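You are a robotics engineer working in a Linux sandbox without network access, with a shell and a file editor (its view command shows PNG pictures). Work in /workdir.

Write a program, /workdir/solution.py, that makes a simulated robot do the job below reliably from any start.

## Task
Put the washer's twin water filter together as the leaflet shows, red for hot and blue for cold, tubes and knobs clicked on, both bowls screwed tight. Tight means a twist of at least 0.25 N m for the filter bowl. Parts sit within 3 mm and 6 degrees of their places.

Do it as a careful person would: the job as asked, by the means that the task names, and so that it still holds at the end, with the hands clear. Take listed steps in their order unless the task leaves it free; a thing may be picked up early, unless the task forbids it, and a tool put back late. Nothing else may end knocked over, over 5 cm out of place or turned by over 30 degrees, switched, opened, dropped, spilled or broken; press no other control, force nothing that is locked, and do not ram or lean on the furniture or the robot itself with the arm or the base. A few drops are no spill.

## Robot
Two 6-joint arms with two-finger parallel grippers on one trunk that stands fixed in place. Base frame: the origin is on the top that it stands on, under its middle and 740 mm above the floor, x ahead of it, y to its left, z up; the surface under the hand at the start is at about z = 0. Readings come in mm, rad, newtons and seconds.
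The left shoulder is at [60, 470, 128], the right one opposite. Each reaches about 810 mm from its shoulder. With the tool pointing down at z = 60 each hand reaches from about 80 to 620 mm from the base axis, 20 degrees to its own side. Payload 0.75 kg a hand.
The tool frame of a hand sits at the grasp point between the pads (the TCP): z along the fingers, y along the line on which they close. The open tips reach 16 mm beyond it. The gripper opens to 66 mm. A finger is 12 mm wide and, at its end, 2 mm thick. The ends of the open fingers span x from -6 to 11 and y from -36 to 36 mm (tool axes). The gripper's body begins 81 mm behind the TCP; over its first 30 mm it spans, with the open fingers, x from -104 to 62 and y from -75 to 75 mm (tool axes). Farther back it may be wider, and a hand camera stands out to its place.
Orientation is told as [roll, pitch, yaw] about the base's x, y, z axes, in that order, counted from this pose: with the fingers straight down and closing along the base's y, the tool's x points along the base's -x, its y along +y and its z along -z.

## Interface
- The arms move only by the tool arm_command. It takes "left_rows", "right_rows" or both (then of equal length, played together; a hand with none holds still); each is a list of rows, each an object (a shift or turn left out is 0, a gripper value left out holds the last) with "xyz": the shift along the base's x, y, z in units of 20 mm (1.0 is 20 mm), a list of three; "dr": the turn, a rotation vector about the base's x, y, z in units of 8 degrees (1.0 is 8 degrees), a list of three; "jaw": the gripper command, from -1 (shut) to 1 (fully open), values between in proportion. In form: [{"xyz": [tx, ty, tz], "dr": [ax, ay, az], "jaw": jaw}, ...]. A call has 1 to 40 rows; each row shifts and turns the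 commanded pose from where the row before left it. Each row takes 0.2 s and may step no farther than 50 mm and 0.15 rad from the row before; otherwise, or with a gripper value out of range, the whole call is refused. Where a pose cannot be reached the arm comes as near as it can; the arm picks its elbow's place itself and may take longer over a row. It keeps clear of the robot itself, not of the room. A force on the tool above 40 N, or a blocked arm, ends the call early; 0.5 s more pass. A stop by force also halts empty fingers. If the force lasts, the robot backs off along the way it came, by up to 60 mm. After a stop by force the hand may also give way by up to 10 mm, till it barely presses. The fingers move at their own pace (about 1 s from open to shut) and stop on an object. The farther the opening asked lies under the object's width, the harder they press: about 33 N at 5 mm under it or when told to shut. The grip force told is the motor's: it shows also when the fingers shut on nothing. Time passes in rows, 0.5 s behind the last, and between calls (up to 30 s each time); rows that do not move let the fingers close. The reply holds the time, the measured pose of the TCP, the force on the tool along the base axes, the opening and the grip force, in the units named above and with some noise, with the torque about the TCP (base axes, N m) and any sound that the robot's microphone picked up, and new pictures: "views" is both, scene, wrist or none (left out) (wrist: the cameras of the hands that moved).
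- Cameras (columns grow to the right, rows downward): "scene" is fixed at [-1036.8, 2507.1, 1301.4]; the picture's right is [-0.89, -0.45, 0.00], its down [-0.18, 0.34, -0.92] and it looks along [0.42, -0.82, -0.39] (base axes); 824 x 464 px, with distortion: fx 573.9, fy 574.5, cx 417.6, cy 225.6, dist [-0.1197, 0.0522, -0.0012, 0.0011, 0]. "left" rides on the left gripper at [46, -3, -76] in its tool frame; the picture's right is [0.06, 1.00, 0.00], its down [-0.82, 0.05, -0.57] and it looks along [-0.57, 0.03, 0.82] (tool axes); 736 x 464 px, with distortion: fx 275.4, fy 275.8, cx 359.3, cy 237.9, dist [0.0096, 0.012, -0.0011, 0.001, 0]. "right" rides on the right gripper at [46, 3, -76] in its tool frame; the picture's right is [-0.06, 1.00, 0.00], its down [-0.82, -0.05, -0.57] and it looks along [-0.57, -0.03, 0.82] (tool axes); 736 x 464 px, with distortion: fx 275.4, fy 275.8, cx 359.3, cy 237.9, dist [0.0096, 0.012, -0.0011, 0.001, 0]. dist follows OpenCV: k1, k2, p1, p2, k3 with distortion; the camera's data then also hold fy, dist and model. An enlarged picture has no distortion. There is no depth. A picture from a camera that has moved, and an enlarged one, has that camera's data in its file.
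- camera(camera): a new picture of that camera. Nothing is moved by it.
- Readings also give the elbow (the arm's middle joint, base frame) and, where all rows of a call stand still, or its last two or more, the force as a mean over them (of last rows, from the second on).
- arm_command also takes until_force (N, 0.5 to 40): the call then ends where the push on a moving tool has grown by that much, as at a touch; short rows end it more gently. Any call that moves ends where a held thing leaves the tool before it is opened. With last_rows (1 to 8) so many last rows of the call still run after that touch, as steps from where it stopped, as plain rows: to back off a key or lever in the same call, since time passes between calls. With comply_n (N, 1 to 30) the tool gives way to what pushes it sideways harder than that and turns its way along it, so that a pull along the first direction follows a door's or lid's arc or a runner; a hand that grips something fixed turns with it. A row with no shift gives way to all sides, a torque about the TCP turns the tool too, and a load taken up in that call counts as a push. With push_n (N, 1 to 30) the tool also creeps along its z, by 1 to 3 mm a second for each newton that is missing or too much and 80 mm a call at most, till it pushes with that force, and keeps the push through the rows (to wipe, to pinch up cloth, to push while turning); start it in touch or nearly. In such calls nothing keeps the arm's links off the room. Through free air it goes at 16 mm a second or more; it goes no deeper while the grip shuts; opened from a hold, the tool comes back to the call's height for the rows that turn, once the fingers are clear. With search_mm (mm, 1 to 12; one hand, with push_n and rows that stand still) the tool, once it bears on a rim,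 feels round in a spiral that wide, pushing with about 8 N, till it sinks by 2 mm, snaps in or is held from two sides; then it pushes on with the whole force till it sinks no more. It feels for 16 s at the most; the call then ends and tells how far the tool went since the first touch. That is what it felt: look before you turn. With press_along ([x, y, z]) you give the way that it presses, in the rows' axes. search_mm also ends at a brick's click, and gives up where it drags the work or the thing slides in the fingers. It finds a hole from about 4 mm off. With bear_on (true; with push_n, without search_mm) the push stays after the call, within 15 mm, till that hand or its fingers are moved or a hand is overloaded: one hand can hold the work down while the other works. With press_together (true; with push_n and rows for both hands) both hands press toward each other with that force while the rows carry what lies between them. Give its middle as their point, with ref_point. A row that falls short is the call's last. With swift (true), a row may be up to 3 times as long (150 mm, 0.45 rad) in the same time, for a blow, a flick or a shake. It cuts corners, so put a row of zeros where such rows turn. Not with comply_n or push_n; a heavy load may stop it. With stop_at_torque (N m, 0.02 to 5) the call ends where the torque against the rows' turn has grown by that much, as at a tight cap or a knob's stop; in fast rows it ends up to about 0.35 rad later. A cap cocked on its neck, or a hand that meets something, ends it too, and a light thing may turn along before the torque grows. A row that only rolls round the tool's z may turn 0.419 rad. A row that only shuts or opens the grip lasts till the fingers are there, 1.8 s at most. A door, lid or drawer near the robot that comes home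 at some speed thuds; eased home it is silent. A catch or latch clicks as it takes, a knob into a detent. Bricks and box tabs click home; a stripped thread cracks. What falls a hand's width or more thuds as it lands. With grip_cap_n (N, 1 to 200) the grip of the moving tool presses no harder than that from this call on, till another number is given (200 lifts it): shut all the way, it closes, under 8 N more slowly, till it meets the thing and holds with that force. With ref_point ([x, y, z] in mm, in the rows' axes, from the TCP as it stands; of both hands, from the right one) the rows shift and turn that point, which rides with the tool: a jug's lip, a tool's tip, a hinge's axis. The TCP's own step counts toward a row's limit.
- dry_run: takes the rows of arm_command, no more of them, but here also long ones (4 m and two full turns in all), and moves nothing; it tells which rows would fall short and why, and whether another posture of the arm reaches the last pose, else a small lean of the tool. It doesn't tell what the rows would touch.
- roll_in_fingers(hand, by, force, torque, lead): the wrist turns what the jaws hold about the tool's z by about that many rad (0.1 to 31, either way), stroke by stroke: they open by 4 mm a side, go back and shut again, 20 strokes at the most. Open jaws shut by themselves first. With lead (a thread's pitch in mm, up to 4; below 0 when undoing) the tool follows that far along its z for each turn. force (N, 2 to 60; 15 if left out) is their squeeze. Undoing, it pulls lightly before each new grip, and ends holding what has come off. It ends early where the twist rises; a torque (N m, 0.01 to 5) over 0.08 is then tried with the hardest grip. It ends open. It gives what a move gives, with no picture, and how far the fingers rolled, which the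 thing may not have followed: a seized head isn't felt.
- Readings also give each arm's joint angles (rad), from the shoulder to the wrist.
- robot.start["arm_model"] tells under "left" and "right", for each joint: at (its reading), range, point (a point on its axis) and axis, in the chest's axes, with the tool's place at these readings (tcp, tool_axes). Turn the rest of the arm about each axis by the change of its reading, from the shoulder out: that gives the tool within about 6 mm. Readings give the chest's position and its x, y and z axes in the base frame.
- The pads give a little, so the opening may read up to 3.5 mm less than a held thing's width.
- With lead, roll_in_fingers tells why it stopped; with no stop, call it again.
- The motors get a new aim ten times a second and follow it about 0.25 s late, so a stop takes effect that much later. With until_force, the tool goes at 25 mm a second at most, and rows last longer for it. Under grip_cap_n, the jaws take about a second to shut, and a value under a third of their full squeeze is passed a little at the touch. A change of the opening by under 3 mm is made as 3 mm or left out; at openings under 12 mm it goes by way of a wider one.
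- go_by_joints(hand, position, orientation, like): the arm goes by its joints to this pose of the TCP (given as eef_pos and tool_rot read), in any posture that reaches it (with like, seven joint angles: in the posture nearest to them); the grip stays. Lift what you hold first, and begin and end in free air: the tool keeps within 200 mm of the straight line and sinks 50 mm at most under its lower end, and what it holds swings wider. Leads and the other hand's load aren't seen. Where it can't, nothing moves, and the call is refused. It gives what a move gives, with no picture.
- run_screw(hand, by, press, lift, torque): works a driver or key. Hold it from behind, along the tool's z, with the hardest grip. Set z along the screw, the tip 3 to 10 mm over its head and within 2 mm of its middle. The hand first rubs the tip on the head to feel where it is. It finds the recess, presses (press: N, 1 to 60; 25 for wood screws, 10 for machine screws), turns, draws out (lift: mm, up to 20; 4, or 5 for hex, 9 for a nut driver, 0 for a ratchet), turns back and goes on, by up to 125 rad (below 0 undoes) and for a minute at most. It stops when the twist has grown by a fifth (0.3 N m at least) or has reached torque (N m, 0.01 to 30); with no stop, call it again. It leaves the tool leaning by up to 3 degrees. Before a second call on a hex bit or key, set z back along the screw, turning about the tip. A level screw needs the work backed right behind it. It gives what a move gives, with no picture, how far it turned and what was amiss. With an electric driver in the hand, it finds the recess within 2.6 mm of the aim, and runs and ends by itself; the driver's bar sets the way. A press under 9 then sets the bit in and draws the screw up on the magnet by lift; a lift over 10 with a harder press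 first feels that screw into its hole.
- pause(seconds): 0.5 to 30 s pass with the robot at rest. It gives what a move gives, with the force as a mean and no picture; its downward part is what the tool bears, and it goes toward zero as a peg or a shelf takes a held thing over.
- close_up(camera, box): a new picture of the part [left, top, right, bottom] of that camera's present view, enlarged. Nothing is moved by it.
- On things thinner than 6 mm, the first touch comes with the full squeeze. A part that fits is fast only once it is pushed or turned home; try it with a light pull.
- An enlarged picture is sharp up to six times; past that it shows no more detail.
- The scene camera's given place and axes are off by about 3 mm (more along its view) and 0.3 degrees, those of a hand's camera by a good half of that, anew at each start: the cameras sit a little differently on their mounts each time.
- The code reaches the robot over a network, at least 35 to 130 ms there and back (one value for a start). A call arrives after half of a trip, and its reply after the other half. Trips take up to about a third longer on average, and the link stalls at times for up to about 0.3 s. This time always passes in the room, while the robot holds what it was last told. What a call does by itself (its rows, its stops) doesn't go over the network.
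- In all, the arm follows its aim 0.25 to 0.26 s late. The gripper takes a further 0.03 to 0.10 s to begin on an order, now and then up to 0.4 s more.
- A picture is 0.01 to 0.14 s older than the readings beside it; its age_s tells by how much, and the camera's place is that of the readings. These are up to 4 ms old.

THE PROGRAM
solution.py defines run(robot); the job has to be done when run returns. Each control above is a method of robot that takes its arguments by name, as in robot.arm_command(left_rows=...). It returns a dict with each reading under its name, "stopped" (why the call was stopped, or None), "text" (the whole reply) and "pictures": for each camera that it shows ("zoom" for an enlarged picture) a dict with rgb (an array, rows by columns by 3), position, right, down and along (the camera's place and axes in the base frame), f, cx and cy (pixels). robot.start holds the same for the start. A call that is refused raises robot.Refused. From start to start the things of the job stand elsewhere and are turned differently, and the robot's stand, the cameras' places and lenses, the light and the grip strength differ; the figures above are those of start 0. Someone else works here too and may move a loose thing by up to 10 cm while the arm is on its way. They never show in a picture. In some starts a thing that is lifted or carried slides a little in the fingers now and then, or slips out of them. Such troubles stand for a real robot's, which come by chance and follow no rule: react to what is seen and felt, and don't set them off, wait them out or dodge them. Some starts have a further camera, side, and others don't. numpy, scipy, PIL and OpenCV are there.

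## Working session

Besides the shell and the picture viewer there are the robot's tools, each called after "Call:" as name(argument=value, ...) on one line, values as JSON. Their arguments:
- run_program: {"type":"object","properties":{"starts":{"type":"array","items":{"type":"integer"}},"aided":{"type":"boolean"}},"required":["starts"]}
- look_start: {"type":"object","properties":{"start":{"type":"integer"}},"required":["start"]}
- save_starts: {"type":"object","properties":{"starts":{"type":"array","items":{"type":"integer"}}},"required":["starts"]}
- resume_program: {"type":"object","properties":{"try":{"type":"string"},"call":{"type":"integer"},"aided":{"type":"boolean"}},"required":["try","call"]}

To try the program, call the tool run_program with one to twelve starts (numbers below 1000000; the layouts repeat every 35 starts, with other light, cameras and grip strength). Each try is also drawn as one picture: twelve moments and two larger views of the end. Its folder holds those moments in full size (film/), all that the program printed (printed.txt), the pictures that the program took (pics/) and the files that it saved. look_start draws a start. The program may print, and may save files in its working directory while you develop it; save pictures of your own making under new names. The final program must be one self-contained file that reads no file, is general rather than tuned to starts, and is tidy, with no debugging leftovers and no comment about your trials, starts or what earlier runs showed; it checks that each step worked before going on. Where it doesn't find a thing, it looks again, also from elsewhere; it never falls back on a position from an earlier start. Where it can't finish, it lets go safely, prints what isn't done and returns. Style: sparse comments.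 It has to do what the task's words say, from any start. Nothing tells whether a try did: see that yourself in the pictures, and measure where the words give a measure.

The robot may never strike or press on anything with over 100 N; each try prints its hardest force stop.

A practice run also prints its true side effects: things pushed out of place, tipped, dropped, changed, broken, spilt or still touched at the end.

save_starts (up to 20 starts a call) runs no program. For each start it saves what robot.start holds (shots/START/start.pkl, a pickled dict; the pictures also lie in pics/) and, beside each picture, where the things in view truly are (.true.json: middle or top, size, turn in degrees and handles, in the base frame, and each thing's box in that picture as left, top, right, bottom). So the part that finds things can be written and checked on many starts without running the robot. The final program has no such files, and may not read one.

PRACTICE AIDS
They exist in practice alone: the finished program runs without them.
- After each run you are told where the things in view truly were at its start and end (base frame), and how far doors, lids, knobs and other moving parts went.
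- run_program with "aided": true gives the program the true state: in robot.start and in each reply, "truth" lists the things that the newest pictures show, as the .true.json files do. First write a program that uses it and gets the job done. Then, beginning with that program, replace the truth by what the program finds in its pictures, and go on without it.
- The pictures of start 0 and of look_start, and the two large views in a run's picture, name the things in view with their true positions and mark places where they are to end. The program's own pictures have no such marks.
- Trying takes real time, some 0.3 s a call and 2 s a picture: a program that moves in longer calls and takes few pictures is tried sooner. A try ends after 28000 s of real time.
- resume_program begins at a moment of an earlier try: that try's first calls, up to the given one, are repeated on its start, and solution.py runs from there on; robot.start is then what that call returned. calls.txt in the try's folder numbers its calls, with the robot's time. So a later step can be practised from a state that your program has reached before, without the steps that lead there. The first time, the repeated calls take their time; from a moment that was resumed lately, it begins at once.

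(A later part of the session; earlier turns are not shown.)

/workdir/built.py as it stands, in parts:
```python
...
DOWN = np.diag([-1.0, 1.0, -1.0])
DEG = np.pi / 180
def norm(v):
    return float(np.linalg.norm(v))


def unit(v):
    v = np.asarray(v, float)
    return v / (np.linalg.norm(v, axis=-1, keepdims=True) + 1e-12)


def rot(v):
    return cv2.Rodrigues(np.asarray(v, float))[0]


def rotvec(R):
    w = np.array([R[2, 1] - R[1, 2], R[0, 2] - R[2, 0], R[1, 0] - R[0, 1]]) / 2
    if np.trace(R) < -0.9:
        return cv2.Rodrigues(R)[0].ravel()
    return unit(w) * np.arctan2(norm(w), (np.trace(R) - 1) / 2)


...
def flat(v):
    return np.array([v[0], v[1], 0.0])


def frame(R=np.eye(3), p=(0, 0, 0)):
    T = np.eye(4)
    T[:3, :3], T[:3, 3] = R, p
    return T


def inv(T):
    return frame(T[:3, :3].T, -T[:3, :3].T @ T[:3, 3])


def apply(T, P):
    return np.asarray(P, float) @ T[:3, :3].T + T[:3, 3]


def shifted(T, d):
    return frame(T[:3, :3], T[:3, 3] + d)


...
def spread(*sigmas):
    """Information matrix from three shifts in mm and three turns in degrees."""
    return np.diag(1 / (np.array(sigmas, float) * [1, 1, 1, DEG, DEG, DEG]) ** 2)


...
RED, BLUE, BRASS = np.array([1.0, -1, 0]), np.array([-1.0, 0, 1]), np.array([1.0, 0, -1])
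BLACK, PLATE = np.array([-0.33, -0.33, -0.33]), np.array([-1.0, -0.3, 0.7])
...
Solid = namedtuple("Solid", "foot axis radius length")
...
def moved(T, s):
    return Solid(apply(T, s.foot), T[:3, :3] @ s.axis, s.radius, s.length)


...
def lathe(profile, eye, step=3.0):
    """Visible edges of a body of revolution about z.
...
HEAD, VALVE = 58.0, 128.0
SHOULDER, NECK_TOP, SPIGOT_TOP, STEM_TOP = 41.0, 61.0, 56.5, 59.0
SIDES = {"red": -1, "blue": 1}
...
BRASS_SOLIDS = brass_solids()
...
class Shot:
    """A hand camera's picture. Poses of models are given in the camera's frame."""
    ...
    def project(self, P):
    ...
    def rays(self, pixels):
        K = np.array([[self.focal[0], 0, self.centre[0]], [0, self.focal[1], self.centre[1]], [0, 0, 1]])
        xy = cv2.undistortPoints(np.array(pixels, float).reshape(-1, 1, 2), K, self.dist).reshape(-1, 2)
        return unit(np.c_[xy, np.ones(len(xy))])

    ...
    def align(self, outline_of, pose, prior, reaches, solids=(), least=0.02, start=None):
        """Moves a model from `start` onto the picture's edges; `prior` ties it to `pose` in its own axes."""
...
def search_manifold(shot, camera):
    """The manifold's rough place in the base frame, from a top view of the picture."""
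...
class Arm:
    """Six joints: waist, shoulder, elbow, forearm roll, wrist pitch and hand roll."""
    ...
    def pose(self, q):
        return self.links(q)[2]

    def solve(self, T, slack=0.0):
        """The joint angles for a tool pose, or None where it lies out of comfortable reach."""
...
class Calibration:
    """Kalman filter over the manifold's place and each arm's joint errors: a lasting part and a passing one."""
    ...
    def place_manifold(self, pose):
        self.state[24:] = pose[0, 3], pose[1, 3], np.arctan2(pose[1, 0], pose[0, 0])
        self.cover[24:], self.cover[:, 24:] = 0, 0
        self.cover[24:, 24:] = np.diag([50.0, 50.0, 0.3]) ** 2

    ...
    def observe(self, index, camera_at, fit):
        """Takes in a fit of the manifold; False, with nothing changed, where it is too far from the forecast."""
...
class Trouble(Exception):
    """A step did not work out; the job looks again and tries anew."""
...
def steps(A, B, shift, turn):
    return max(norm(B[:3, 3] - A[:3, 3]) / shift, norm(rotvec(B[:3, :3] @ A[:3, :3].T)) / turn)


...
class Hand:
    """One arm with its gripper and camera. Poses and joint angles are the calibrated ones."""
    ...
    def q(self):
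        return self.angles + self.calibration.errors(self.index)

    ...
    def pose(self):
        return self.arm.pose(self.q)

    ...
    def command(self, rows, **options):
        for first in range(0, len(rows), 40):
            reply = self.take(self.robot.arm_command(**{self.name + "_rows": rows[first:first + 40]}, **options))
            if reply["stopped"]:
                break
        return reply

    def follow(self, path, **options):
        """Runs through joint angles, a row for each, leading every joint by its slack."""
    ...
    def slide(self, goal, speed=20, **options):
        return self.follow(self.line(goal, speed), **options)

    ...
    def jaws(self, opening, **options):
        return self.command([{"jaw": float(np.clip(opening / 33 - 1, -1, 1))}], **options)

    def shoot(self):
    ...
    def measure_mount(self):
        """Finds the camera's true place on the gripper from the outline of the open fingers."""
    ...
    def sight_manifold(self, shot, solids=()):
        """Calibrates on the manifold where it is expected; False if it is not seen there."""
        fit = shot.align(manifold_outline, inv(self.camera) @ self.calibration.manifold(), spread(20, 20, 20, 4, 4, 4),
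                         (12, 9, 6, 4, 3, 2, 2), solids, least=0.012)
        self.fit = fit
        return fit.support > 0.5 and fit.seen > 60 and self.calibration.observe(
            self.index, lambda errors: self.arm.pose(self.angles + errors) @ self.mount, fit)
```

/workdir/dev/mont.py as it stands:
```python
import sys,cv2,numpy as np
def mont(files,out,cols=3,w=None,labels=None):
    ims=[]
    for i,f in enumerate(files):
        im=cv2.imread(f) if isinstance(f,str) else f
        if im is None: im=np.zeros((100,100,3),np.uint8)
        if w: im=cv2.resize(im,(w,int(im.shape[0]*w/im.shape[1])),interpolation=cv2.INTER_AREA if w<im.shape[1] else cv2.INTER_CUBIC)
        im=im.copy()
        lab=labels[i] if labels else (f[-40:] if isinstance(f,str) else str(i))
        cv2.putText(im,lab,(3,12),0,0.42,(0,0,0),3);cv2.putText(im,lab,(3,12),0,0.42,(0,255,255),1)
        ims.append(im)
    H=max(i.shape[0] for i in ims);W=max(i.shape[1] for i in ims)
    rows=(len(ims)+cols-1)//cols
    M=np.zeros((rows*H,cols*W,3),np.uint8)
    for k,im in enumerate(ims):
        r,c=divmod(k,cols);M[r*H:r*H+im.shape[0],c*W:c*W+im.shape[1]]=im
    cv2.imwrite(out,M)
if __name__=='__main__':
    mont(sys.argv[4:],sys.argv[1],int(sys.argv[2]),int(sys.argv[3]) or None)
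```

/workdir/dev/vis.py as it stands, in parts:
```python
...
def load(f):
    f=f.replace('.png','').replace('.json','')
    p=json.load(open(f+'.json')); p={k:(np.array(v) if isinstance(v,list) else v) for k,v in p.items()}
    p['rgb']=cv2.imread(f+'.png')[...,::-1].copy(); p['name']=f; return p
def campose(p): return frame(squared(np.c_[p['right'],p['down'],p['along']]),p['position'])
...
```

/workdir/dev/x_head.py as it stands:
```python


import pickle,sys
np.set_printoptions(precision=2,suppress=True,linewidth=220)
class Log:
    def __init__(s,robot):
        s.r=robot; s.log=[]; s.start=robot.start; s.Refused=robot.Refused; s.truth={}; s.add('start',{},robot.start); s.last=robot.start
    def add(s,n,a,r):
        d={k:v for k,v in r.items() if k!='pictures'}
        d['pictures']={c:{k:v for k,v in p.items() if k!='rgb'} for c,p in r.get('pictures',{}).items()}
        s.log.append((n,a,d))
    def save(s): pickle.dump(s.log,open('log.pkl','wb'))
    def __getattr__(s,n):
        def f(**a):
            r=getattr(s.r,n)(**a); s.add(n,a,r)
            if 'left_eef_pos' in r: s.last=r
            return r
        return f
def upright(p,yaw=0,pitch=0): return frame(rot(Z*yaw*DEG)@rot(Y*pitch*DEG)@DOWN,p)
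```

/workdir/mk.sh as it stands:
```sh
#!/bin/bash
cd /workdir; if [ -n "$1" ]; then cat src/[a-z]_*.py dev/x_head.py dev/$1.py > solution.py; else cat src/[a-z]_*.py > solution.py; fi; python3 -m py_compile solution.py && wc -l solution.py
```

```bash
cd /workdir; cat > src/c_parts.py <<'EOF'


# Each part stands on its own origin, z up as it sits in the filter. `grip` is the TCP's height on it when it is
# taken from above, `squeeze` the grip force, `seat` its height when fitted and `entry` that of what it goes over.
Kind = namedtuple("Kind", "name radius length grip squeeze seat entry")
SEAL = Kind("seal", 28.8, 9.0, 17.5, 4, 41.0, 61.0)
TUBE = Kind("tube", 8.0, 84.0, 76.0, 200, 41.0, 61.0)
CARTRIDGE = Kind("cartridge", 19.0, 68.0, 62.0, 12, 41.0, 125.0)
BOWL = Kind("bowl", 28.5, 91.0, 80.0, 200, 50.0, 125.0)
KNOB = Kind("knob", 18.0, 21.0, 23.0, 200, 46.0, 59.0)
BLOCK = Kind("block", 35.0, 22.0, None, None, None, None)
PAINTS = {"red": RED, "blue": BLUE}


def profile_of(kind, colour):
    own = PAINTS.get(colour, BLACK)
    if kind is SEAL:
        ring = [(24.4, 1), (25.4, 0), (27.8, 0), (28.8, 1), (28.8, 8), (27.8, 9), (25.4, 9), (24.4, 8)]
        return [(r, z, own) for r, z in ring + ring[:2]]
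    if kind is CARTRIDGE:
        return [(0, 0, own), (19, 0, own), (19, 5, None), (19, 63, own), (19, 68, own), (0, 68, None)]
    if kind is BOWL:
        return [(24, 0, own), (28.3, 0, own), (28.3, 12, own), (26.7, 12, BLUE), (26.7, 86, BLUE), (22, 91, BLUE),
                (0, 91, None)]
    return [(0, 0, own), (kind.radius, 0, own), (kind.radius, kind.length, own), (0, kind.length, None)]


class Thing:
    def __init__(self, kind, colour, pose):
        self.kind, self.colour, self.pose = kind, colour, pose

    def __str__(self):
        return f"{self.colour or ''} {self.kind.name}".strip()

    @property
    def centre(self):
        return apply(self.pose, Z * self.kind.length / 2)

    @property
    def axis(self):
        return self.pose[:3, 2]

    @property
    def solid(self):
        return Solid(self.pose[:3, 3], self.axis, self.kind.radius, self.kind.length)

    def outline(self, eye):
        return lathe(profile_of(self.kind, self.colour), eye, 2.0)

    def skin(self):
        a, z = np.meshgrid(np.arange(12) * np.pi / 6, np.linspace(0, self.kind.length, 4))
        return np.c_[self.kind.radius * np.cos(a).ravel(), self.kind.radius * np.sin(a).ravel(), z.ravel()]
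EOF
git init -q . 2>/dev/null; printf 'runs/\nshots/\n*.png\n*.pkl\n__pycache__\nstart0\npics\n' > .gitignore; mv src/c_find.py src/c_search.py
cat > src/f_space.py <<'EOF'


Box = namedtuple("Box", "pose half")
POLE = Solid(np.array([-95.0, 0, 0]), Z, 55, 900)


def grid(*axes):
    return np.stack(np.meshgrid(*axes), -1).reshape(-1, len(axes))


def gripper_cloud(opening):
    """Points on the gripper in the tool's frame, each with the radius of a ball around it."""
    back, along, out, side = grid([0, 6, 13, 21, 30, 40, 52, 65, 80], [0, 0.5, 1], [0, 1], [-1, 1]).T
    fingers = np.c_[(10 + 0.18 * back) * along - (3 + 0.36 * back) * (1 - along),
                    side * (opening / 2 + out * (2.5 + 0.42 * back)), 16.6 - back, 0.04 * back]
    face = grid(np.linspace(-100, 58, 11), np.linspace(-71, 71, 10), [-87], [7])
    camera = grid([46, 64], [-18, 0, 18], [-80], [10])
    housing = grid(np.linspace(-80, 40, 4), [-52, 0, 52], [-112, -145], [28])
    return np.vstack([fingers, face, camera, housing])


def distances(points, obstacle):
    if isinstance(obstacle, Box):
        beyond = np.abs(apply(inv(obstacle.pose), points)) - obstacle.half
    else:
        e = points - obstacle.foot
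        z = e @ obstacle.axis
        beyond = np.c_[np.sqrt(np.maximum((e * e).sum(1) - z * z, 0)) - obstacle.radius,
                       np.maximum(-z, z - obstacle.length)]
    return np.sqrt((np.maximum(beyond, 0) ** 2).sum(1)) + np.minimum(beyond.max(1), 0)


class Space:
    """Clearances of one arm, and of what it holds, among obstacles."""

    def __init__(self, arm, obstacles, opening, load=None):
        self.arm, self.obstacles, self.cloud = arm, obstacles, gripper_cloud(opening)
        if load is not None:
            self.cloud = np.vstack([self.cloud, np.c_[load, np.zeros(len(load))]])

    def gap(self, q, floor=0.0):
        """The least clearance; the table counts as lying at `floor`."""
        elbow, wrist, T = self.arm.links(q)
        links = np.linspace(wrist, elbow, 8)
        points = np.vstack([apply(T, self.cloud[:, :3]), links])
        radii = np.r_[self.cloud[:, 3], np.full(len(links), 45)]
        least = (points[:, 2] - radii).min() - floor
        outer = np.array([distances(np.vstack([apply(T, -60 * Z), links]), o).min() for o in self.obstacles])
        for k in np.argsort(outer):
            if outer[k] - 170 < min(least, 60):
                least = min(least, (distances(points, self.obstacles[k]) - radii).min())
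        return least

    def along(self, poses, floor=0.0):
        """The least clearance over tool poses; -inf if one is out of reach."""
        qs = [self.arm.solve(T) for T in poses]
        if any(q is None for q in qs) or np.ptp(qs, axis=0).max() > 1.5:
            return -np.inf
        return min(self.gap(q, floor) for q in qs)

    def ways_up(self, q):
        T = self.arm.pose(q)
        lifts = [self.arm.solve(shifted(T, Z * height), 0.05) for height in (40, 100, 170)]
        raised = q.copy()
        raised[1:5] = -0.2, 1.55, q[3], np.clip(q[1] + q[2] + q[4] - 1.35, 0.9, 1.9)
        return [q] + [lift for lift in lifts if lift is not None and np.abs(lift - q).max() < 1] + [raised]

    def leg(self, a, b):
        """Samples of a straight leg in joint space: joint angles, clearances, and their spacing in mm."""
        length = norm((b - a) * [520, 480, 380, 220, 220, 110])
        qs = np.linspace(a, b, int(length / 25) + 2)
        return qs, np.array([self.gap(q) for q in qs]), length / (len(qs) - 1)

    def route(self, start, goal, speed):
        """Joint angles for each row of a roomy way, going slowly where it is tight; None if there is none."""
        nodes = self.ways_up(start) + self.ways_up(goal)[::-1]
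        best = [(0.0, [])] + [(np.inf, None)] * (len(nodes) - 1)
        for i, k in itertools.combinations(range(len(nodes)), 2):
            if best[i][0] + 100 * norm(nodes[k] - nodes[i]) < min(best[k][0], best[-1][0]):
                qs, gaps, step = self.leg(nodes[i], nodes[k])
                cost = best[i][0] + 30 + step * np.sum(1 + (np.maximum(40 - gaps[1:], 0) / 12) ** 4)
                if cost < best[k][0] and gaps[1:].min() > min(2, gaps[0]):
                    best[k] = cost, best[i][1] + [(qs, gaps)]
            if i == 0 and k == len(nodes) - 1 and best[k][1] and best[k][1][0][1].min() > 40:
                break
        if best[-1][1] is None:
            return None
        path = []
        for qs, gaps in best[-1][1]:
            poses = [self.arm.pose(q) for q in qs]
            paces = np.clip(np.minimum(gaps[1:], gaps[:-1]), 12, speed)
            rows = np.cumsum([0] + [steps(A, B, pace, pace / 330) for A, B, pace in zip(poses, poses[1:], paces)])
            at = np.interp(np.linspace(0, rows[-1], int(rows[-1]) + 2)[1:], rows, np.linspace(0, 1, len(qs)))
            path += [qs[0] + t * (qs[-1] - qs[0]) for t in at]
        return path
EOF
python3 - <<'EOF'
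import json,glob
for s in (0,4,18,26):
  for f in glob.glob(f'/workdir/shots/{s}/pics/*.true.json')[:1]:
    print([t for t in json.load(open(f))['things'] if t['name'] in('leaflet','filter bowl')])
EOF
ls shots/6/pics shots/18/pics; python3 dev/mont.py dev/m.png 2 824 shots/{6,18,26,24}/pics/000_scene.png
```

```text
[{'name': 'filter bowl', 'centre': [412.0, 160.0, 28.0], 'size': [57.0, 55.0, 91.0], 'yaw': -103.0, 'tilt': 90, 'foot_top_z': [0.0, 55.0], 'box': [366, 237, 385, 251]}, {'name': 'filter bowl', 'centre': [435.0, -103.0, 28.0], 'size': [57.0, 55.0, 91.0], 'yaw': -87.0, 'tilt': 90, 'foot_top_z': [0.0, 55.0], 'box': [386, 220, 401, 232]}, {'name': 'leaflet', 'centre': [604.0, -14.0, 133.0], 'size': [420.0, 193.0, 265.0], 'yaw': -88.0, 'tilt': 0, 'foot_top_z': [0.0, 265.0], 'box': [329, 175, 394, 248]}]
[{'name': 'filter bowl', 'centre': [440.0, 37.0, 28.0], 'size': [57.0, 55.0, 91.0], 'yaw': -64.0, 'tilt': 90, 'foot_top_z': [0.0, 55.0], 'box': [246, 163, 255, 170]}, {'name': 'filter bowl', 'centre': [444.0, -134.0, 28.0], 'size': [57.0, 55.0, 91.0], 'yaw': -111.0, 'tilt': 90, 'foot_top_z': [0.0, 55.0], 'box': [261, 156, 269, 165]}, {'name': 'leaflet', 'centre': [618.0, 94.0, 133.0], 'size': [420.0, 193.0, 265.0], 'yaw': -93.0, 'tilt': 0, 'foot_top_z': [0.0, 265.0], 'box': [205, 131, 255, 178]}]
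[{'name': 'filter bowl', 'centre': [251.0, 178.0, 28.0], 'size': [57.0, 55.0, 91.0], 'yaw': 68.0, 'tilt': 90, 'foot_top_z': [0.0, 55.0]}, {'name': 'filter bowl', 'centre': [272.0, -102.0, 28.0], 'size': [57.0, 55.0, 91.0], 'yaw': 22.0, 'tilt': 90, 'foot_top_z': [0.0, 55.0]}, {'name': 'leaflet', 'centre': [478.0, -80.0, 133.0], 'size': [420.0, 193.0, 265.0], 'yaw': -97.0, 'tilt': 0, 'foot_top_z': [0.0, 265.0], 'box': [254, 138, 293, 165]}]
[{'name': 'filter bowl', 'centre': [477.0, 259.0, 28.0], 'size': [57.0, 55.0, 91.0], 'yaw': 152.0, 'tilt': 90, 'foot_top_z': [0.0, 55.0], 'box': [329, 97, 373, 136]}, {'name': 'filter bowl', 'centre': [55.0, -190.0, 28.0], 'size': [57.0, 55.0, 91.0], 'yaw': 24.0, 'tilt': 90, 'foot_top_z': [0.0, 55.0], 'box': [515, 309, 578, 356]}, {'name': 'leaflet', 'centre': [504.0, -58.0, 133.0], 'size': [420.0, 193.0, 265.0], 'yaw': -87.0, 'tilt': 0, 'foot_top_z': [0.0, 265.0], 'box': [392, 4, 630, 174]}]
shots/18/pics:
000_left.json
000_left.png
000_left.true.json
000_right.json
000_right.png
000_right.true.json
000_scene.json
000_scene.png
000_scene.true.json
000_side.json
000_side.png
000_side.true.json

shots/6/pics:
000_left.json
000_left.png
000_left.true.json
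000_right.json
000_right.png
000_right.true.json
000_scene.json
000_scene.png
000_scene.true.json
```

View /workdir/dev/m.png

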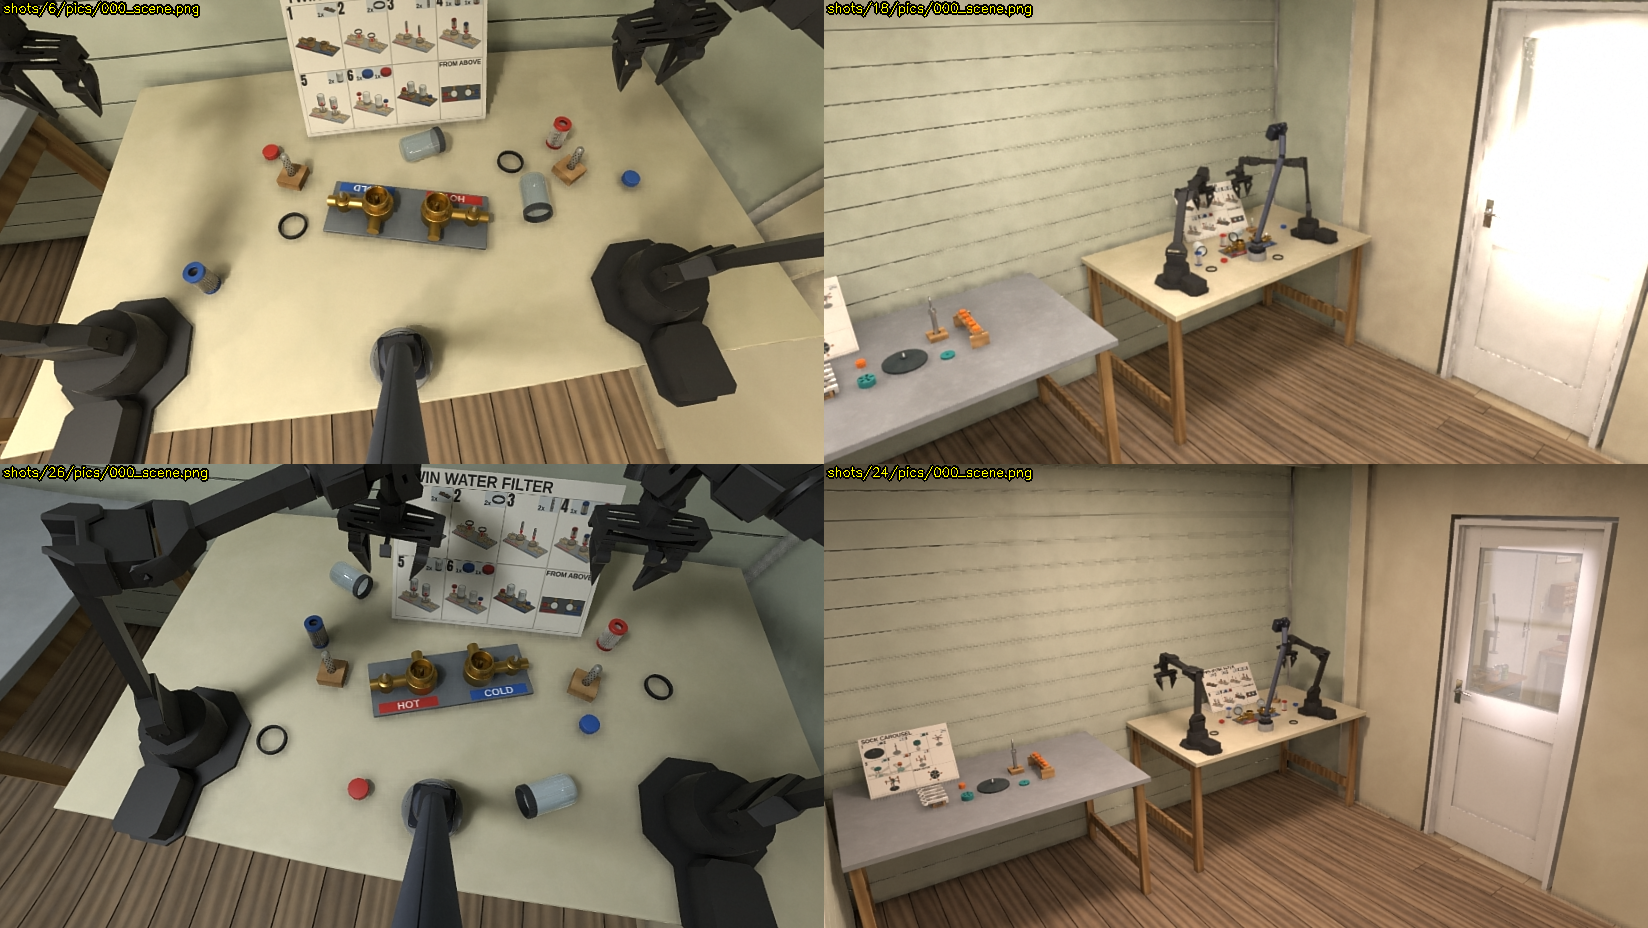

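```bash
cd /workdir; cat > dev/t10.py <<'EOF'
from vis import *
def hit(p,px,z=0):
    cam=campose(p); s=Shot(p,np.ones(3),np.eye(4),66); d=cam[:3,:3]@s.rays([px])[0]; return (cam[:3,3]+d*(z-cam[2,3])/d[2]).round()
p=load('shots/6/pics/000_scene'); print(p['position'])
for n,px,z in(('pole l',(370,358),25),('pole r',(434,356),25),('pole front',(402,324),25),('base',(191,321),10),('base',(164,298),10),('base',(190,372),10),('rb',(591,271),10),('rb',(613,241),10),('leaf',(307,136),0),('leaf',(486,118),0),('table',(140,88),0),('table',(640,47),0),('table',(640,368),0),('table',(150,432),0)): print(n,hit(p,px,z))
p=load('shots/26/pics/000_scene'); print(p['position'])
for n,px,z in(('pole l',(402,344),25),('pole r',(464,346),25),('pole front',(433,314),25),('base',(252,249),10),('base',(232,224),10),('rb',(641,310),10),('leaf',(391,154),0),('leaf',(584,172),0),('leaftop',(626,22),265),('table',(55,343),0),('table',(750,105),0),('table',(640,428),0)): print(n,hit(p,px,z))
for s in range(35):
    for c in('scene','side'):
        f=f'shots/{s}/pics/000_{c}.json'
        if os.path.exists(f):
            q=np.array(json.load(open(f))['position'])
            if norm(q[:2])<500: print(s,c,q.round(),end='; ')
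EOF
python3 dev/t10.py; python3 - <<'EOF'
import cv2
a=cv2.imread('/workdir/shots/18/pics/000_scene.png')[100:330,230:560]; b=cv2.imread('/workdir/shots/24/pics/000_scene.png')[120:350,260:590]
import numpy as np
cv2.imwrite('/workdir/dev/m.png',cv2.resize(np.hstack([a,b]),None,fx=2.4,fy=2.4,interpolation=cv2.INTER_CUBIC))
EOF
```

```text
[-95.2  -8.3 650.3]
pole l [12. 57. 25.]
pole r [  2. -48.  25.]
pole front [61. -2. 25.]
base [112. 378.  10.]
base [162. 438.  10.]
base [ 23. 367.  10.]
rb [ 116. -366.   10.]
rb [ 171. -434.   10.]
leaf [533. 174.   0.]
leaf [ 534. -256.    0.]
table [782. 646.   0.]
table [ 771. -779.    0.]
table [ -67. -399.    0.]
table [-63. 425.   0.]
[-96.7  10.4 649. ]
pole l [ 2. 53. 25.]
pole r [ 15. -50.  25.]
pole front [61.  9. 25.]
base [131. 379.  10.]
base [177. 443.  10.]
rb [ 129. -370.   10.]
leaf [412. 155.   0.]
leaf [ 436. -282.    0.]
leaftop [ 584. -267.  265.]
table [-109.  685.    0.]
table [ 741. -747.    0.]
table [ -71. -355.    0.]
2 scene [-88.   3. 657.]; 6 scene [-95.  -8. 650.]; 10 scene [-87. -10. 659.]; 20 scene [-89.  -3. 656.]; 26 scene [-97.  10. 649.]; 31 scene [-99.   8. 647.]; 34 scene [-95.   8. 650.]; 
```

View /workdir/dev/m.png

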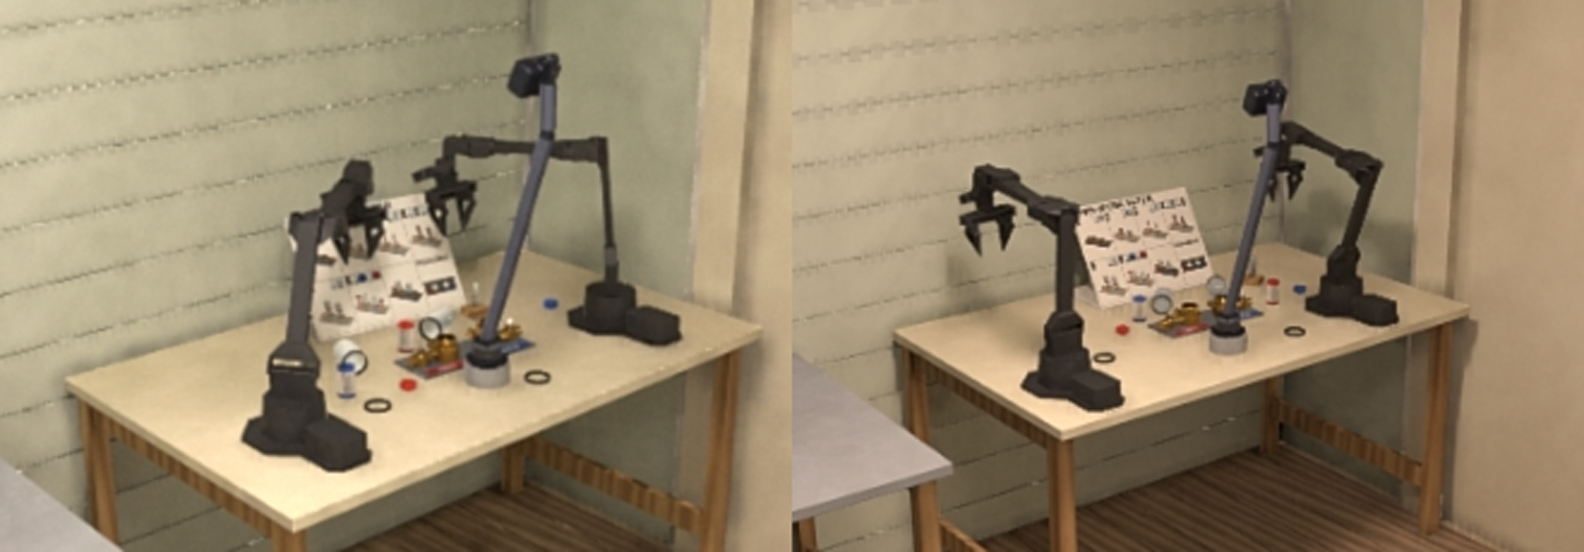

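```bash
cd /workdir
python3 - <<'EOF'
s=open('src/f_space.py').read()
s=s.replace('''POLE = Solid(np.array([-95.0, 0, 0]), Z, 55, 900)
''','''TRUNK = [Solid(np.zeros(3), Z, 50, 85), Solid(70 * Z, unit([-0.3, 0, 1]), 28, 480),
         Solid(np.array([-130.0, 0, 520]), Z, 70, 200)]


def rod(a, b, radius):
    return Solid(a, unit(b - a), radius, norm(b - a))


def arm_base(arm):
    foot = flat(arm.shoulder)
    return [Solid(foot, Z, 112, 22), Solid(foot, Z, 72, 170), Box(frame(p=foot - 130 * X), np.array([70, 55, 80]))]


def arm_links(arm, q):
    elbow, wrist, T = arm.links(q)
    return [rod(arm.shoulder, elbow, 50), rod(elbow, wrist, 50), rod(apply(T, 17 * Z), apply(T, -230 * Z), 115)]
''')
s=s.replace('''    def gap(self, q, floor=0.0):
        """The least clearance; the table counts as lying at `floor`."""
''','''    def gap(self, q, low=False):
        """The least clearance. In `low` moves the table counts only where it would be touched."""
''')
s=s.replace('''        least = (points[:, 2] - radii).min() - floor
''','''        least = (points[:, 2] - radii).min()
        if low:
            least = 60 if (points[:, 2] - 2.5 * np.minimum(radii, 7) - np.maximum(radii - 7, 0)).min() > 0 else -1
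''')
s=s.replace("def along(self, poses, floor=0.0):","def along(self, poses):").replace("self.gap(q, floor) for q in qs)","self.gap(q, True) for q in qs)").replace('The least clearance over tool poses;','The least clearance over low tool poses;')
open('src/f_space.py','w').write(s)
s=open('src/c_parts.py').read()
s=s.replace("`grip` is the TCP's height on it when it is\n# taken from above","`grip` is the height where it is pinched\n# from above").replace("9.0, 17.5","9.0, 8.5").replace("84.0, 76.0","84.0, 66.0").replace("68.0, 62.0","68.0, 56.0").replace("91.0, 80.0","91.0, 72.0").replace("21.0, 23.0","21.0, 14.0")
open('src/c_parts.py','w').write(s)
EOF
cat > src/g_bench.py <<'EOF'


def about(T, information):
    """Information on small moves of the frame T, as information on moves of the frame that T is given in."""
    R, p = T[:3, :3], T[:3, 3]
    A = np.block([[R.T, R.T @ np.cross(np.eye(3), p).T], [np.zeros((3, 3)), R.T]])
    return A.T @ information @ A


def seat_of(kind, colour):
    return frame(p=(SIDES[colour] * (VALVE if kind is KNOB else HEAD), 0, kind.seat))


class Bench:
    """What stands on the table, and the two hands that look at it and move over it."""

    def __init__(self, robot):
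        self.robot, self.calibration = robot, Calibration()
        self.hands = [Hand(robot, name, k, self.calibration) for k, name in enumerate(("left", "right"))]
        self.loose, self.fitted, self.leaflet, self.found_manifold = [], [], None, False

    @property
    def manifold(self):
        return self.calibration.manifold()

    def other(self, hand):
        return self.hands[1 - hand.index]

    def fitted_solids(self):
        return [moved(self.manifold @ seat_of(kind, colour), Solid(0 * Z, Z, kind.radius, kind.length))
                for kind, colour in self.fitted]

    def obstacles(self, without=None):
        found = TRUNK + [solid for hand in self.hands for solid in arm_base(hand.arm)]
        found += [thing.solid for thing in self.loose if thing is not without]
        if self.found_manifold:
            found += [moved(self.manifold, solid) for solid in BRASS_SOLIDS] + self.fitted_solids()
            found += [Box(self.manifold, np.array([160, 60, 10]))]
            found += [moved(self.manifold, Solid(s * VALVE * X, Z, 4, STEM_TOP)) for s in (-1, 1)]
        if self.leaflet is not None:
            found += [Box(self.leaflet @ frame(rot(-X * LEAN)) @ frame(p=(0, 40, 153)), np.array([212, 42, 155]))]
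        return found

    def space(self, hand, without=None):
        return Space(hand.arm, self.obstacles(without), 66)

    def travel(self, hand, goal):
        q, other, load = hand.arm.solve(goal, 0.05), self.other(hand), hand.load
        space = Space(hand.arm, self.obstacles() + arm_links(other.arm, other.q), hand.opening,
                      None if load is None else apply(load.pose, load.skin()))
        path = None if q is None else space.route(hand.q, q, 45 if load is None else 36)
        if path is None:
            raise Trouble("no free way")
        stopped = hand.follow(path)["stopped"]
        if stopped:
            raise Trouble(stopped)

    def park(self, hand):
        goal = frame(DOWN, hand.arm.shoulder + [240, 0, 170])
        if norm(hand.pose[:3, 3] - goal[:3, 3]) > 30:
            self.travel(hand, goal)


LEAN = 30 * DEG
PINCH = np.array([1.5, 0, 10])


def grip_on(height, spin, tilt):
    """The tool's pose in a part's frame when it pinches the part's axis at that height."""
    return frame(rot(Z * spin) @ rot(Y * tilt) @ DOWN, Z * height) @ frame(p=-PINCH)


def backed(T, distance):
    return shifted(T, -distance * T[:3, 2])
EOF
cat > dev/x_aid.py <<'EOF'
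KINDS={'seal':SEAL,'tube':TUBE,'cartridge':CARTRIDGE,'bowl':BOWL,'knob':KNOB,'block':BLOCK}
def true_thing(t):
    k=KINDS.get(t['name'].split()[-1]); c=t['name'].split()[0]
    if k is None: return None
    R=rot(Z*t['yaw']*DEG)@rot(X*t['tilt']*DEG)
    return Thing(k,c if c in PAINTS else None,frame(R,np.array(t['centre'])-R[:,2]*k.length/2-Z*(.5 if k in(SEAL,KNOB) else 0)))
def all_truth(start):
    T={}
    for f in sorted(__import__('glob').glob(f'/workdir/shots/{start%35}/pics/*.true.json')):
        for t in __import__('json').load(open(f))['things']: T[t['name'],tuple(t['centre'])]=t
    return list(T.values())
def aided_setup(b):
    rb=b.robot; tr=rb.start['truth']; t=[t for t in tr if 'manifold' in t['name']][0]
    b.loose=[x for x in map(true_thing,tr) if x]
    b.calibration.place_manifold(frame(rot(Z*t['yaw']*DEG),flat(t['centre']))); b.calibration.cover[24:,24:]=np.diag([.5,.5,.005])**2; b.found_manifold=True
    for t in tr:
        if t['name']=='leaflet': b.leaflet=frame(rot(Z*t['yaw']*DEG),flat(t['centre']))@frame(p=(0,-96.5,0))
    for h in b.hands: b.park(h); h.measure_mount()
    for h in b.hands:
        u=min((-58,58),key=lambda u:norm(apply(b.manifold,[u,0,0])-h.arm.shoulder)); p=apply(b.manifold,[u,0,0])
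        for k,(z,a,pt) in enumerate(((200,0,0),(170,-70,0),(170,70,0),(140,0,0))):
            b.travel(h,upright(p+Z*z,a,pt)); shot=h.shoot()
            if k==0:
                sc,M=search_manifold(shot,h.camera); f=shot.align(manifold_outline,inv(h.camera)@M,spread(20,20,20,4,4,4),(12,9,6,4,3,2,2),least=.012)
                b.calibration.observe(h.index,lambda e:h.arm.pose(h.angles+e)@h.mount,f)
            elif not h.sight_manifold(shot): print('no sight')
        b.park(h)
def say(h,tag,r=None):
    r=r or h.robot.last; n=h.name
    extra=[l for l in r['text'].split('\n') if not l.startswith(('left','right','chest','clock','truth'))]
    print(tag,'#%d'%(len(h.robot.log)-1),'t%.0f'%r['clock'],'F',r[n+'_force'],'T',r[n+'_wrist_torque'],'w',r[n+'_grip_width'],r[n+'_grasp_force'],extra or '')
def tru(h,name,near):
    ts=[t for t in h.robot.last.get('truth',[]) if name in t['name']]
    if not ts: return None
    t=min(ts,key=lambda t:norm(np.array(t['centre'])-near)); return t['centre'],t['tilt']
EOF
cat > dev/e6.py <<'EOF'
def run(robot):
    rb=Log(robot); b=Bench(rb)
    try: go(rb,b)
    finally: rb.save()
def side_look(b,h,p,zoom=80):
    o=b.other(h); d=unit(flat(p-o.arm.shoulder)); yaw=np.arctan2(d[1],d[0])/DEG
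    T=upright([0,0,0],yaw+180,50); v=T[:3,:3]@[-np.sin(.3),0,np.cos(.3)]; T[:3,3]=p-v*260-T[:3,:3]@[46,0,-76]
    b.travel(o,T); return o
def zoom(h,p,w=70):
    s=h.shoot(); u=s.project(apply(inv(h.camera),p))[0]; u[0]=np.clip(u[0],w,736-w); u[1]=np.clip(u[1],w*.63,464-w*.63)
    h.robot.close_up(camera=h.name,box=[int(u[0]-w),int(u[1]-w*.63),int(u[0]+w),int(u[1]+w*.63)])
def take(b,h,th):
    sp=b.space(h,th); best=None
    for spin in np.arange(24)*15*DEG:
        T=th.pose@grip_on(th.kind.grip,spin,0); g=sp.along([T,backed(T,40),backed(T,80)])
        if g>5:
            c=min(g,25)-3*abs(h.arm.solve(T)[5])
            if best is None or c>best[0]: best=c,T
    T=best[1]; b.travel(h,backed(T,80)); h.shoot(); h.slide(backed(T,30)); h.slide(backed(T,10),10); h.slide(T,5)
    print('err',h.pose[:3,3]-T[:3,3]); say(h,'grip',h.jaws(0,grip_cap_n=th.kind.squeeze)); h.shoot(); say(h,'grip')
    b.loose.remove(th); th.pose=inv(h.pose)@th.pose; th.pose[1,3]=0; h.load=th
    h.slide(shifted(h.pose,Z*50),10); h.shoot(); say(h,'lifted'); print('hold',th.centre,tru(h,th.kind.name,h.pose[:3,3]),apply(h.pose,th.centre)); h.robot.close_up(camera=h.name,box=[200,20,520,222])
def hover(b,h,colour):
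    th=h.load; k=th.kind; sp=b.space(h); best=None
    for spin in np.arange(24)*15*DEG:
        S=seat_of(k,colour)@frame(rot(Z*spin)); T=b.manifold@S@inv(th.pose); up=k.entry+10-k.seat
        g=sp.along([shifted(T,Z*10),shifted(T,Z*up)])
        if g>-5:
            c=min(g,10)+5*(S@inv(th.pose))[1,0]*-1-abs(h.arm.solve(T)[5])
            if best is None or c>best[0]: best=c,S
    S=best[1]; goal=lambda z:b.manifold@shifted(S,Z*(z-k.seat))@inv(th.pose)
    b.travel(h,goal(k.entry+14))
    for z in(10,7,4,4,4):
        ok=h.sight_manifold(h.shoot(),[moved(inv(h.mount),th.solid)]); e=(inv(b.manifold)@h.pose@th.pose)[:3,3]-S[:3,3]; print(ok,'%.2f'%h.fit.support,e,end='; ')
        if z==4 and norm(e[:2])<1: break
        h.slide(goal(k.entry+z),5)
    print(tru(h,k.name,h.pose[:3,3]),apply(h.pose,th.centre))
    return goal,lambda:(inv(b.manifold)@h.pose@th.pose)[:3,3]-S[:3,3]
def go(rb,b):
    aided_setup(b); h=b.hands[0]
    colour=min(SIDES,key=lambda c:norm((b.manifold@seat_of(TUBE,c))[:3,3]-h.arm.shoulder))
    near=lambda k:min((t for t in b.loose if t.kind is k),key=lambda t:norm(t.centre-h.arm.shoulder))
    p=apply(b.manifold,[SIDES[colour]*58,0,60]); o=side_look(b,h,p)
    for k in(SEAL,TUBE,CARTRIDGE):
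        th=near(k); take(b,h,th); goal,err=hover(b,h,colour); zoom(o,p)
        if k is TUBE:
            h.slide(goal(50),3); say(h,'down'); print(err())
            for n in(8,15,25,30):
                say(h,'push%d'%n,h.command([{'xyz':[0,0,0]}]*10,push_n=n)); print(err(),rotvec(h.pose[:3,:3]@goal(41)[:3,:3].T)/DEG); h.way[:]=0
                if err()[2]<1: break
        else:
            for z in ((52,44,40) if k is SEAL else (100,70,50,40)):
                h.slide(goal(z),5); say(h,'down'); print(err())
        zoom(o,p); h.jaws(66); h.load=None; h.slide(shifted(goal(41),Z*60)); b.fitted.append((k,colour)); h.shoot(); print('after',tru(h,k.name,p),p); zoom(o,p)
EOF
sed -i 's#dev/x_head.py dev/\$1.py#dev/x_head.py dev/x_aid.py dev/$1.py#' mk.sh; ./mk.sh e6
```

```text
932 solution.py
```

Call:
run_program(starts=[1], aided=true)

```text
start 1: the program crashed; ended at 46 s after 22 calls; force stops 0; side effects: none; picture: runs/010_start1/film.png
truly, at the start (base frame, mm): filter manifold middle [239.0, 25.0, 31.0], turned -88.0 degrees; bowl seal middle [205.0, 392.0, 5.0], turned -7.0 degrees; red cartridge middle [254.0, -238.0, 34.0], turned -44.0 degrees; bowl seal middle [517.0, -305.0, 5.0], turned 154.0 degrees; blue cartridge middle [384.0, 197.0, 34.0], turned -4.0 degrees; strainer tube middle [261.0, 280.0, 42.0], turned -57.0 degrees; filter bowl middle [416.0, 361.0, 28.0], turned -149.0 degrees; red valve knob middle [407.0, 254.0, 11.0], turned 82.0 degrees; strainer tube middle [426.0, -184.0, 42.0], turned -122.0 degrees; filter bowl middle [454.0, -47.0, 28.0], turned -120.0 degrees; blue valve knob middle [390.0, -294.0, 11.0], turned 115.0 degrees; holder block middle [426.0, -184.0, 11.0], turned -122.0 degrees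; holder block middle [261.0, 280.0, 11.0], turned -57.0 degrees; leaflet middle [640.0, 34.0, 133.0], turned -92.0 degrees
truly, at the end (base frame, mm): filter manifold middle [239.0, 25.0, 31.0], turned -88.0 degrees; bowl seal middle [205.0, 392.0, 5.0], turned -7.0 degrees; red cartridge middle [254.0, -238.0, 34.0], turned -44.0 degrees; bowl seal middle [517.0, -305.0, 5.0], turned 154.0 degrees; blue cartridge middle [384.0, 197.0, 34.0], turned -4.0 degrees; strainer tube middle [261.0, 280.0, 42.0], turned -57.0 degrees; filter bowl middle [416.0, 361.0, 28.0], turned -149.0 degrees; red valve knob middle [407.0, 254.0, 11.0], turned 82.0 degrees; strainer tube middle [426.0, -184.0, 42.0], turned -122.0 degrees; filter bowl middle [454.0, -47.0, 28.0], turned -120.0 degrees; blue valve knob middle [390.0, -294.0, 11.0], turned 115.0 degrees; holder block middle [261.0, 280.0, 11.0], turned -57.0 degrees; holder block middle [426.0, -184.0, 11.0], turned -122.0 degrees
Traceback (most recent call last):
  File "solution.py", line 881, in run
    try: go(rb,b)
         ~~^^^^^^
  File "solution.py", line 921, in go
    p=apply(b.manifold,[SIDES[colour]*58,0,60]); o=side_look(b,h,p)
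                                                   ~~~~~~~~~^^^^^^^
  File "solution.py", line 886, in side_look
    b.travel(o,T); return o
    ~~~~~~~~^^^^^
  File "solution.py", line 803, in travel
    raise Trouble("no free way")
<run_path>.Trouble: no free way
```

```bash
cd /workdir; sed -i 's/T=upright(\[0,0,0\],yaw+180,50)/T=upright([0,0,0],yaw,-50)/' dev/e6.py; ./mk.sh e6
```

```text
932 solution.py
```

Call:
run_program(starts=[1], aided=true)

```text
start 1: the program crashed; ended at 46 s after 22 calls; force stops 0; side effects: none; picture: runs/011_start1/film.png
truly, at the start (base frame, mm): filter manifold middle [239.0, 25.0, 31.0], turned -88.0 degrees; bowl seal middle [205.0, 392.0, 5.0], turned -7.0 degrees; red cartridge middle [254.0, -238.0, 34.0], turned -44.0 degrees; bowl seal middle [517.0, -305.0, 5.0], turned 154.0 degrees; blue cartridge middle [384.0, 197.0, 34.0], turned -4.0 degrees; strainer tube middle [261.0, 280.0, 42.0], turned -57.0 degrees; filter bowl middle [416.0, 361.0, 28.0], turned -149.0 degrees; red valve knob middle [407.0, 254.0, 11.0], turned 82.0 degrees; strainer tube middle [426.0, -184.0, 42.0], turned -122.0 degrees; filter bowl middle [454.0, -47.0, 28.0], turned -120.0 degrees; blue valve knob middle [390.0, -294.0, 11.0], turned 115.0 degrees; holder block middle [426.0, -184.0, 11.0], turned -122.0 degrees; holder block middle [261.0, 280.0, 11.0], turned -57.0 degrees; leaflet middle [640.0, 34.0, 133.0], turned -92.0 degrees
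truly, at the end (base frame, mm): filter manifold middle [239.0, 25.0, 31.0], turned -88.0 degrees; bowl seal middle [205.0, 392.0, 5.0], turned -7.0 degrees; red cartridge middle [254.0, -238.0, 34.0], turned -44.0 degrees; bowl seal middle [517.0, -305.0, 5.0], turned 154.0 degrees; blue cartridge middle [384.0, 197.0, 34.0], turned -4.0 degrees; strainer tube middle [261.0, 280.0, 42.0], turned -57.0 degrees; filter bowl middle [416.0, 361.0, 28.0], turned -149.0 degrees; red valve knob middle [407.0, 254.0, 11.0], turned 82.0 degrees; strainer tube middle [426.0, -184.0, 42.0], turned -122.0 degrees; filter bowl middle [454.0, -47.0, 28.0], turned -120.0 degrees; blue valve knob middle [390.0, -294.0, 11.0], turned 115.0 degrees; holder block middle [261.0, 280.0, 11.0], turned -57.0 degrees; holder block middle [426.0, -184.0, 11.0], turned -122.0 degrees
Traceback (most recent call last):
  File "solution.py", line 881, in run
    try: go(rb,b)
         ~~^^^^^^
  File "solution.py", line 921, in go
    p=apply(b.manifold,[SIDES[colour]*58,0,60]); o=side_look(b,h,p)
                                                   ~~~~~~~~~^^^^^^^
  File "solution.py", line 886, in side_look
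    b.travel(o,T); return o
    ~~~~~~~~^^^^^
  File "solution.py", line 803, in travel
    raise Trouble("no free way")
<run_path>.Trouble: no free way
```

```bash
cd /workdir; cat > dev/t11.py <<'EOF'
from vis import *
exec(open('dev/x_head.py').read())
st=pickle.load(open('shots/1/start.pkl','rb')); A=Arm(st['arm_model']['right'],np.array(st['chest position']))
p=np.array([237,83,60.]); d=unit(flat(p-A.shoulder)); yaw=np.arctan2(d[1],d[0])/DEG
for pt in(-50,-40,-30):
    T=upright([0,0,0],yaw,pt); v=T[:3,:3]@[-np.sin(.3),0,np.cos(.3)]; T[:3,3]=p-v*260-T[:3,:3]@[46,0,-76]; print(T[:3,3],A.solve(T,2))
EOF
python3 dev/t11.py
```

```text
[190.73 -61.66 147.19] [ 1.26 -0.13  2.25 -0.    0.14  0.  ]
[196.04 -45.04 172.24] [ 1.26 -0.07  2.01 -0.    0.51  0.  ]
[202.6  -24.53 193.87] [ 1.26  0.05  1.72  0.    0.85 -0.  ]
```

```bash
cd /workdir; sed -i 's/T=upright(\[0,0,0\],yaw,-50); v=T\[:3,:3\]@\[-np.sin(.3),0,np.cos(.3)\]; T\[:3,3\]=p-v\*260/T=upright([0,0,0],yaw,-36); v=T[:3,:3]@[-np.sin(.55),0,np.cos(.55)]; T[:3,3]=p-v*400/' dev/e6.py; ./mk.sh e6; python3 - <<'EOF'
import sys; sys.path.insert(0,'/workdir/dev')
from vis import *
exec(open('/workdir/dev/x_head.py').read())
st=pickle.load(open('/workdir/shots/1/start.pkl','rb')); A=Arm(st['arm_model']['right'],np.array(st['chest position']))
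p=np.array([237,83,60.]); d=unit(flat(p-A.shoulder)); yaw=np.arctan2(d[1],d[0])/DEG
for pt in(-36,-30):
  for D in (330,400):
    T=upright([0,0,0],yaw,pt); v=T[:3,:3]@[-np.sin(.55),0,np.cos(.55)]; T[:3,3]=p-v*D-T[:3,:3]@[46,0,-76]; print(T[:3,3],A.solve(T,2))
EOF
```

```text
932 solution.py
[ 169.05 -129.42  151.77] [ 1.26 -0.31  2.29 -0.    0.54  0.  ]
[ 149.34 -191.02  178.54] [ 1.26 -0.58  2.39 -0.    0.7   0.  ]
[ 172.34 -119.12  174.58] [ 1.26 -0.26  2.12 -0.    0.76  0.  ]
[ 153.6  -177.72  207.97] [ 1.26 -0.5   2.2  -0.    0.92  0.  ]
```

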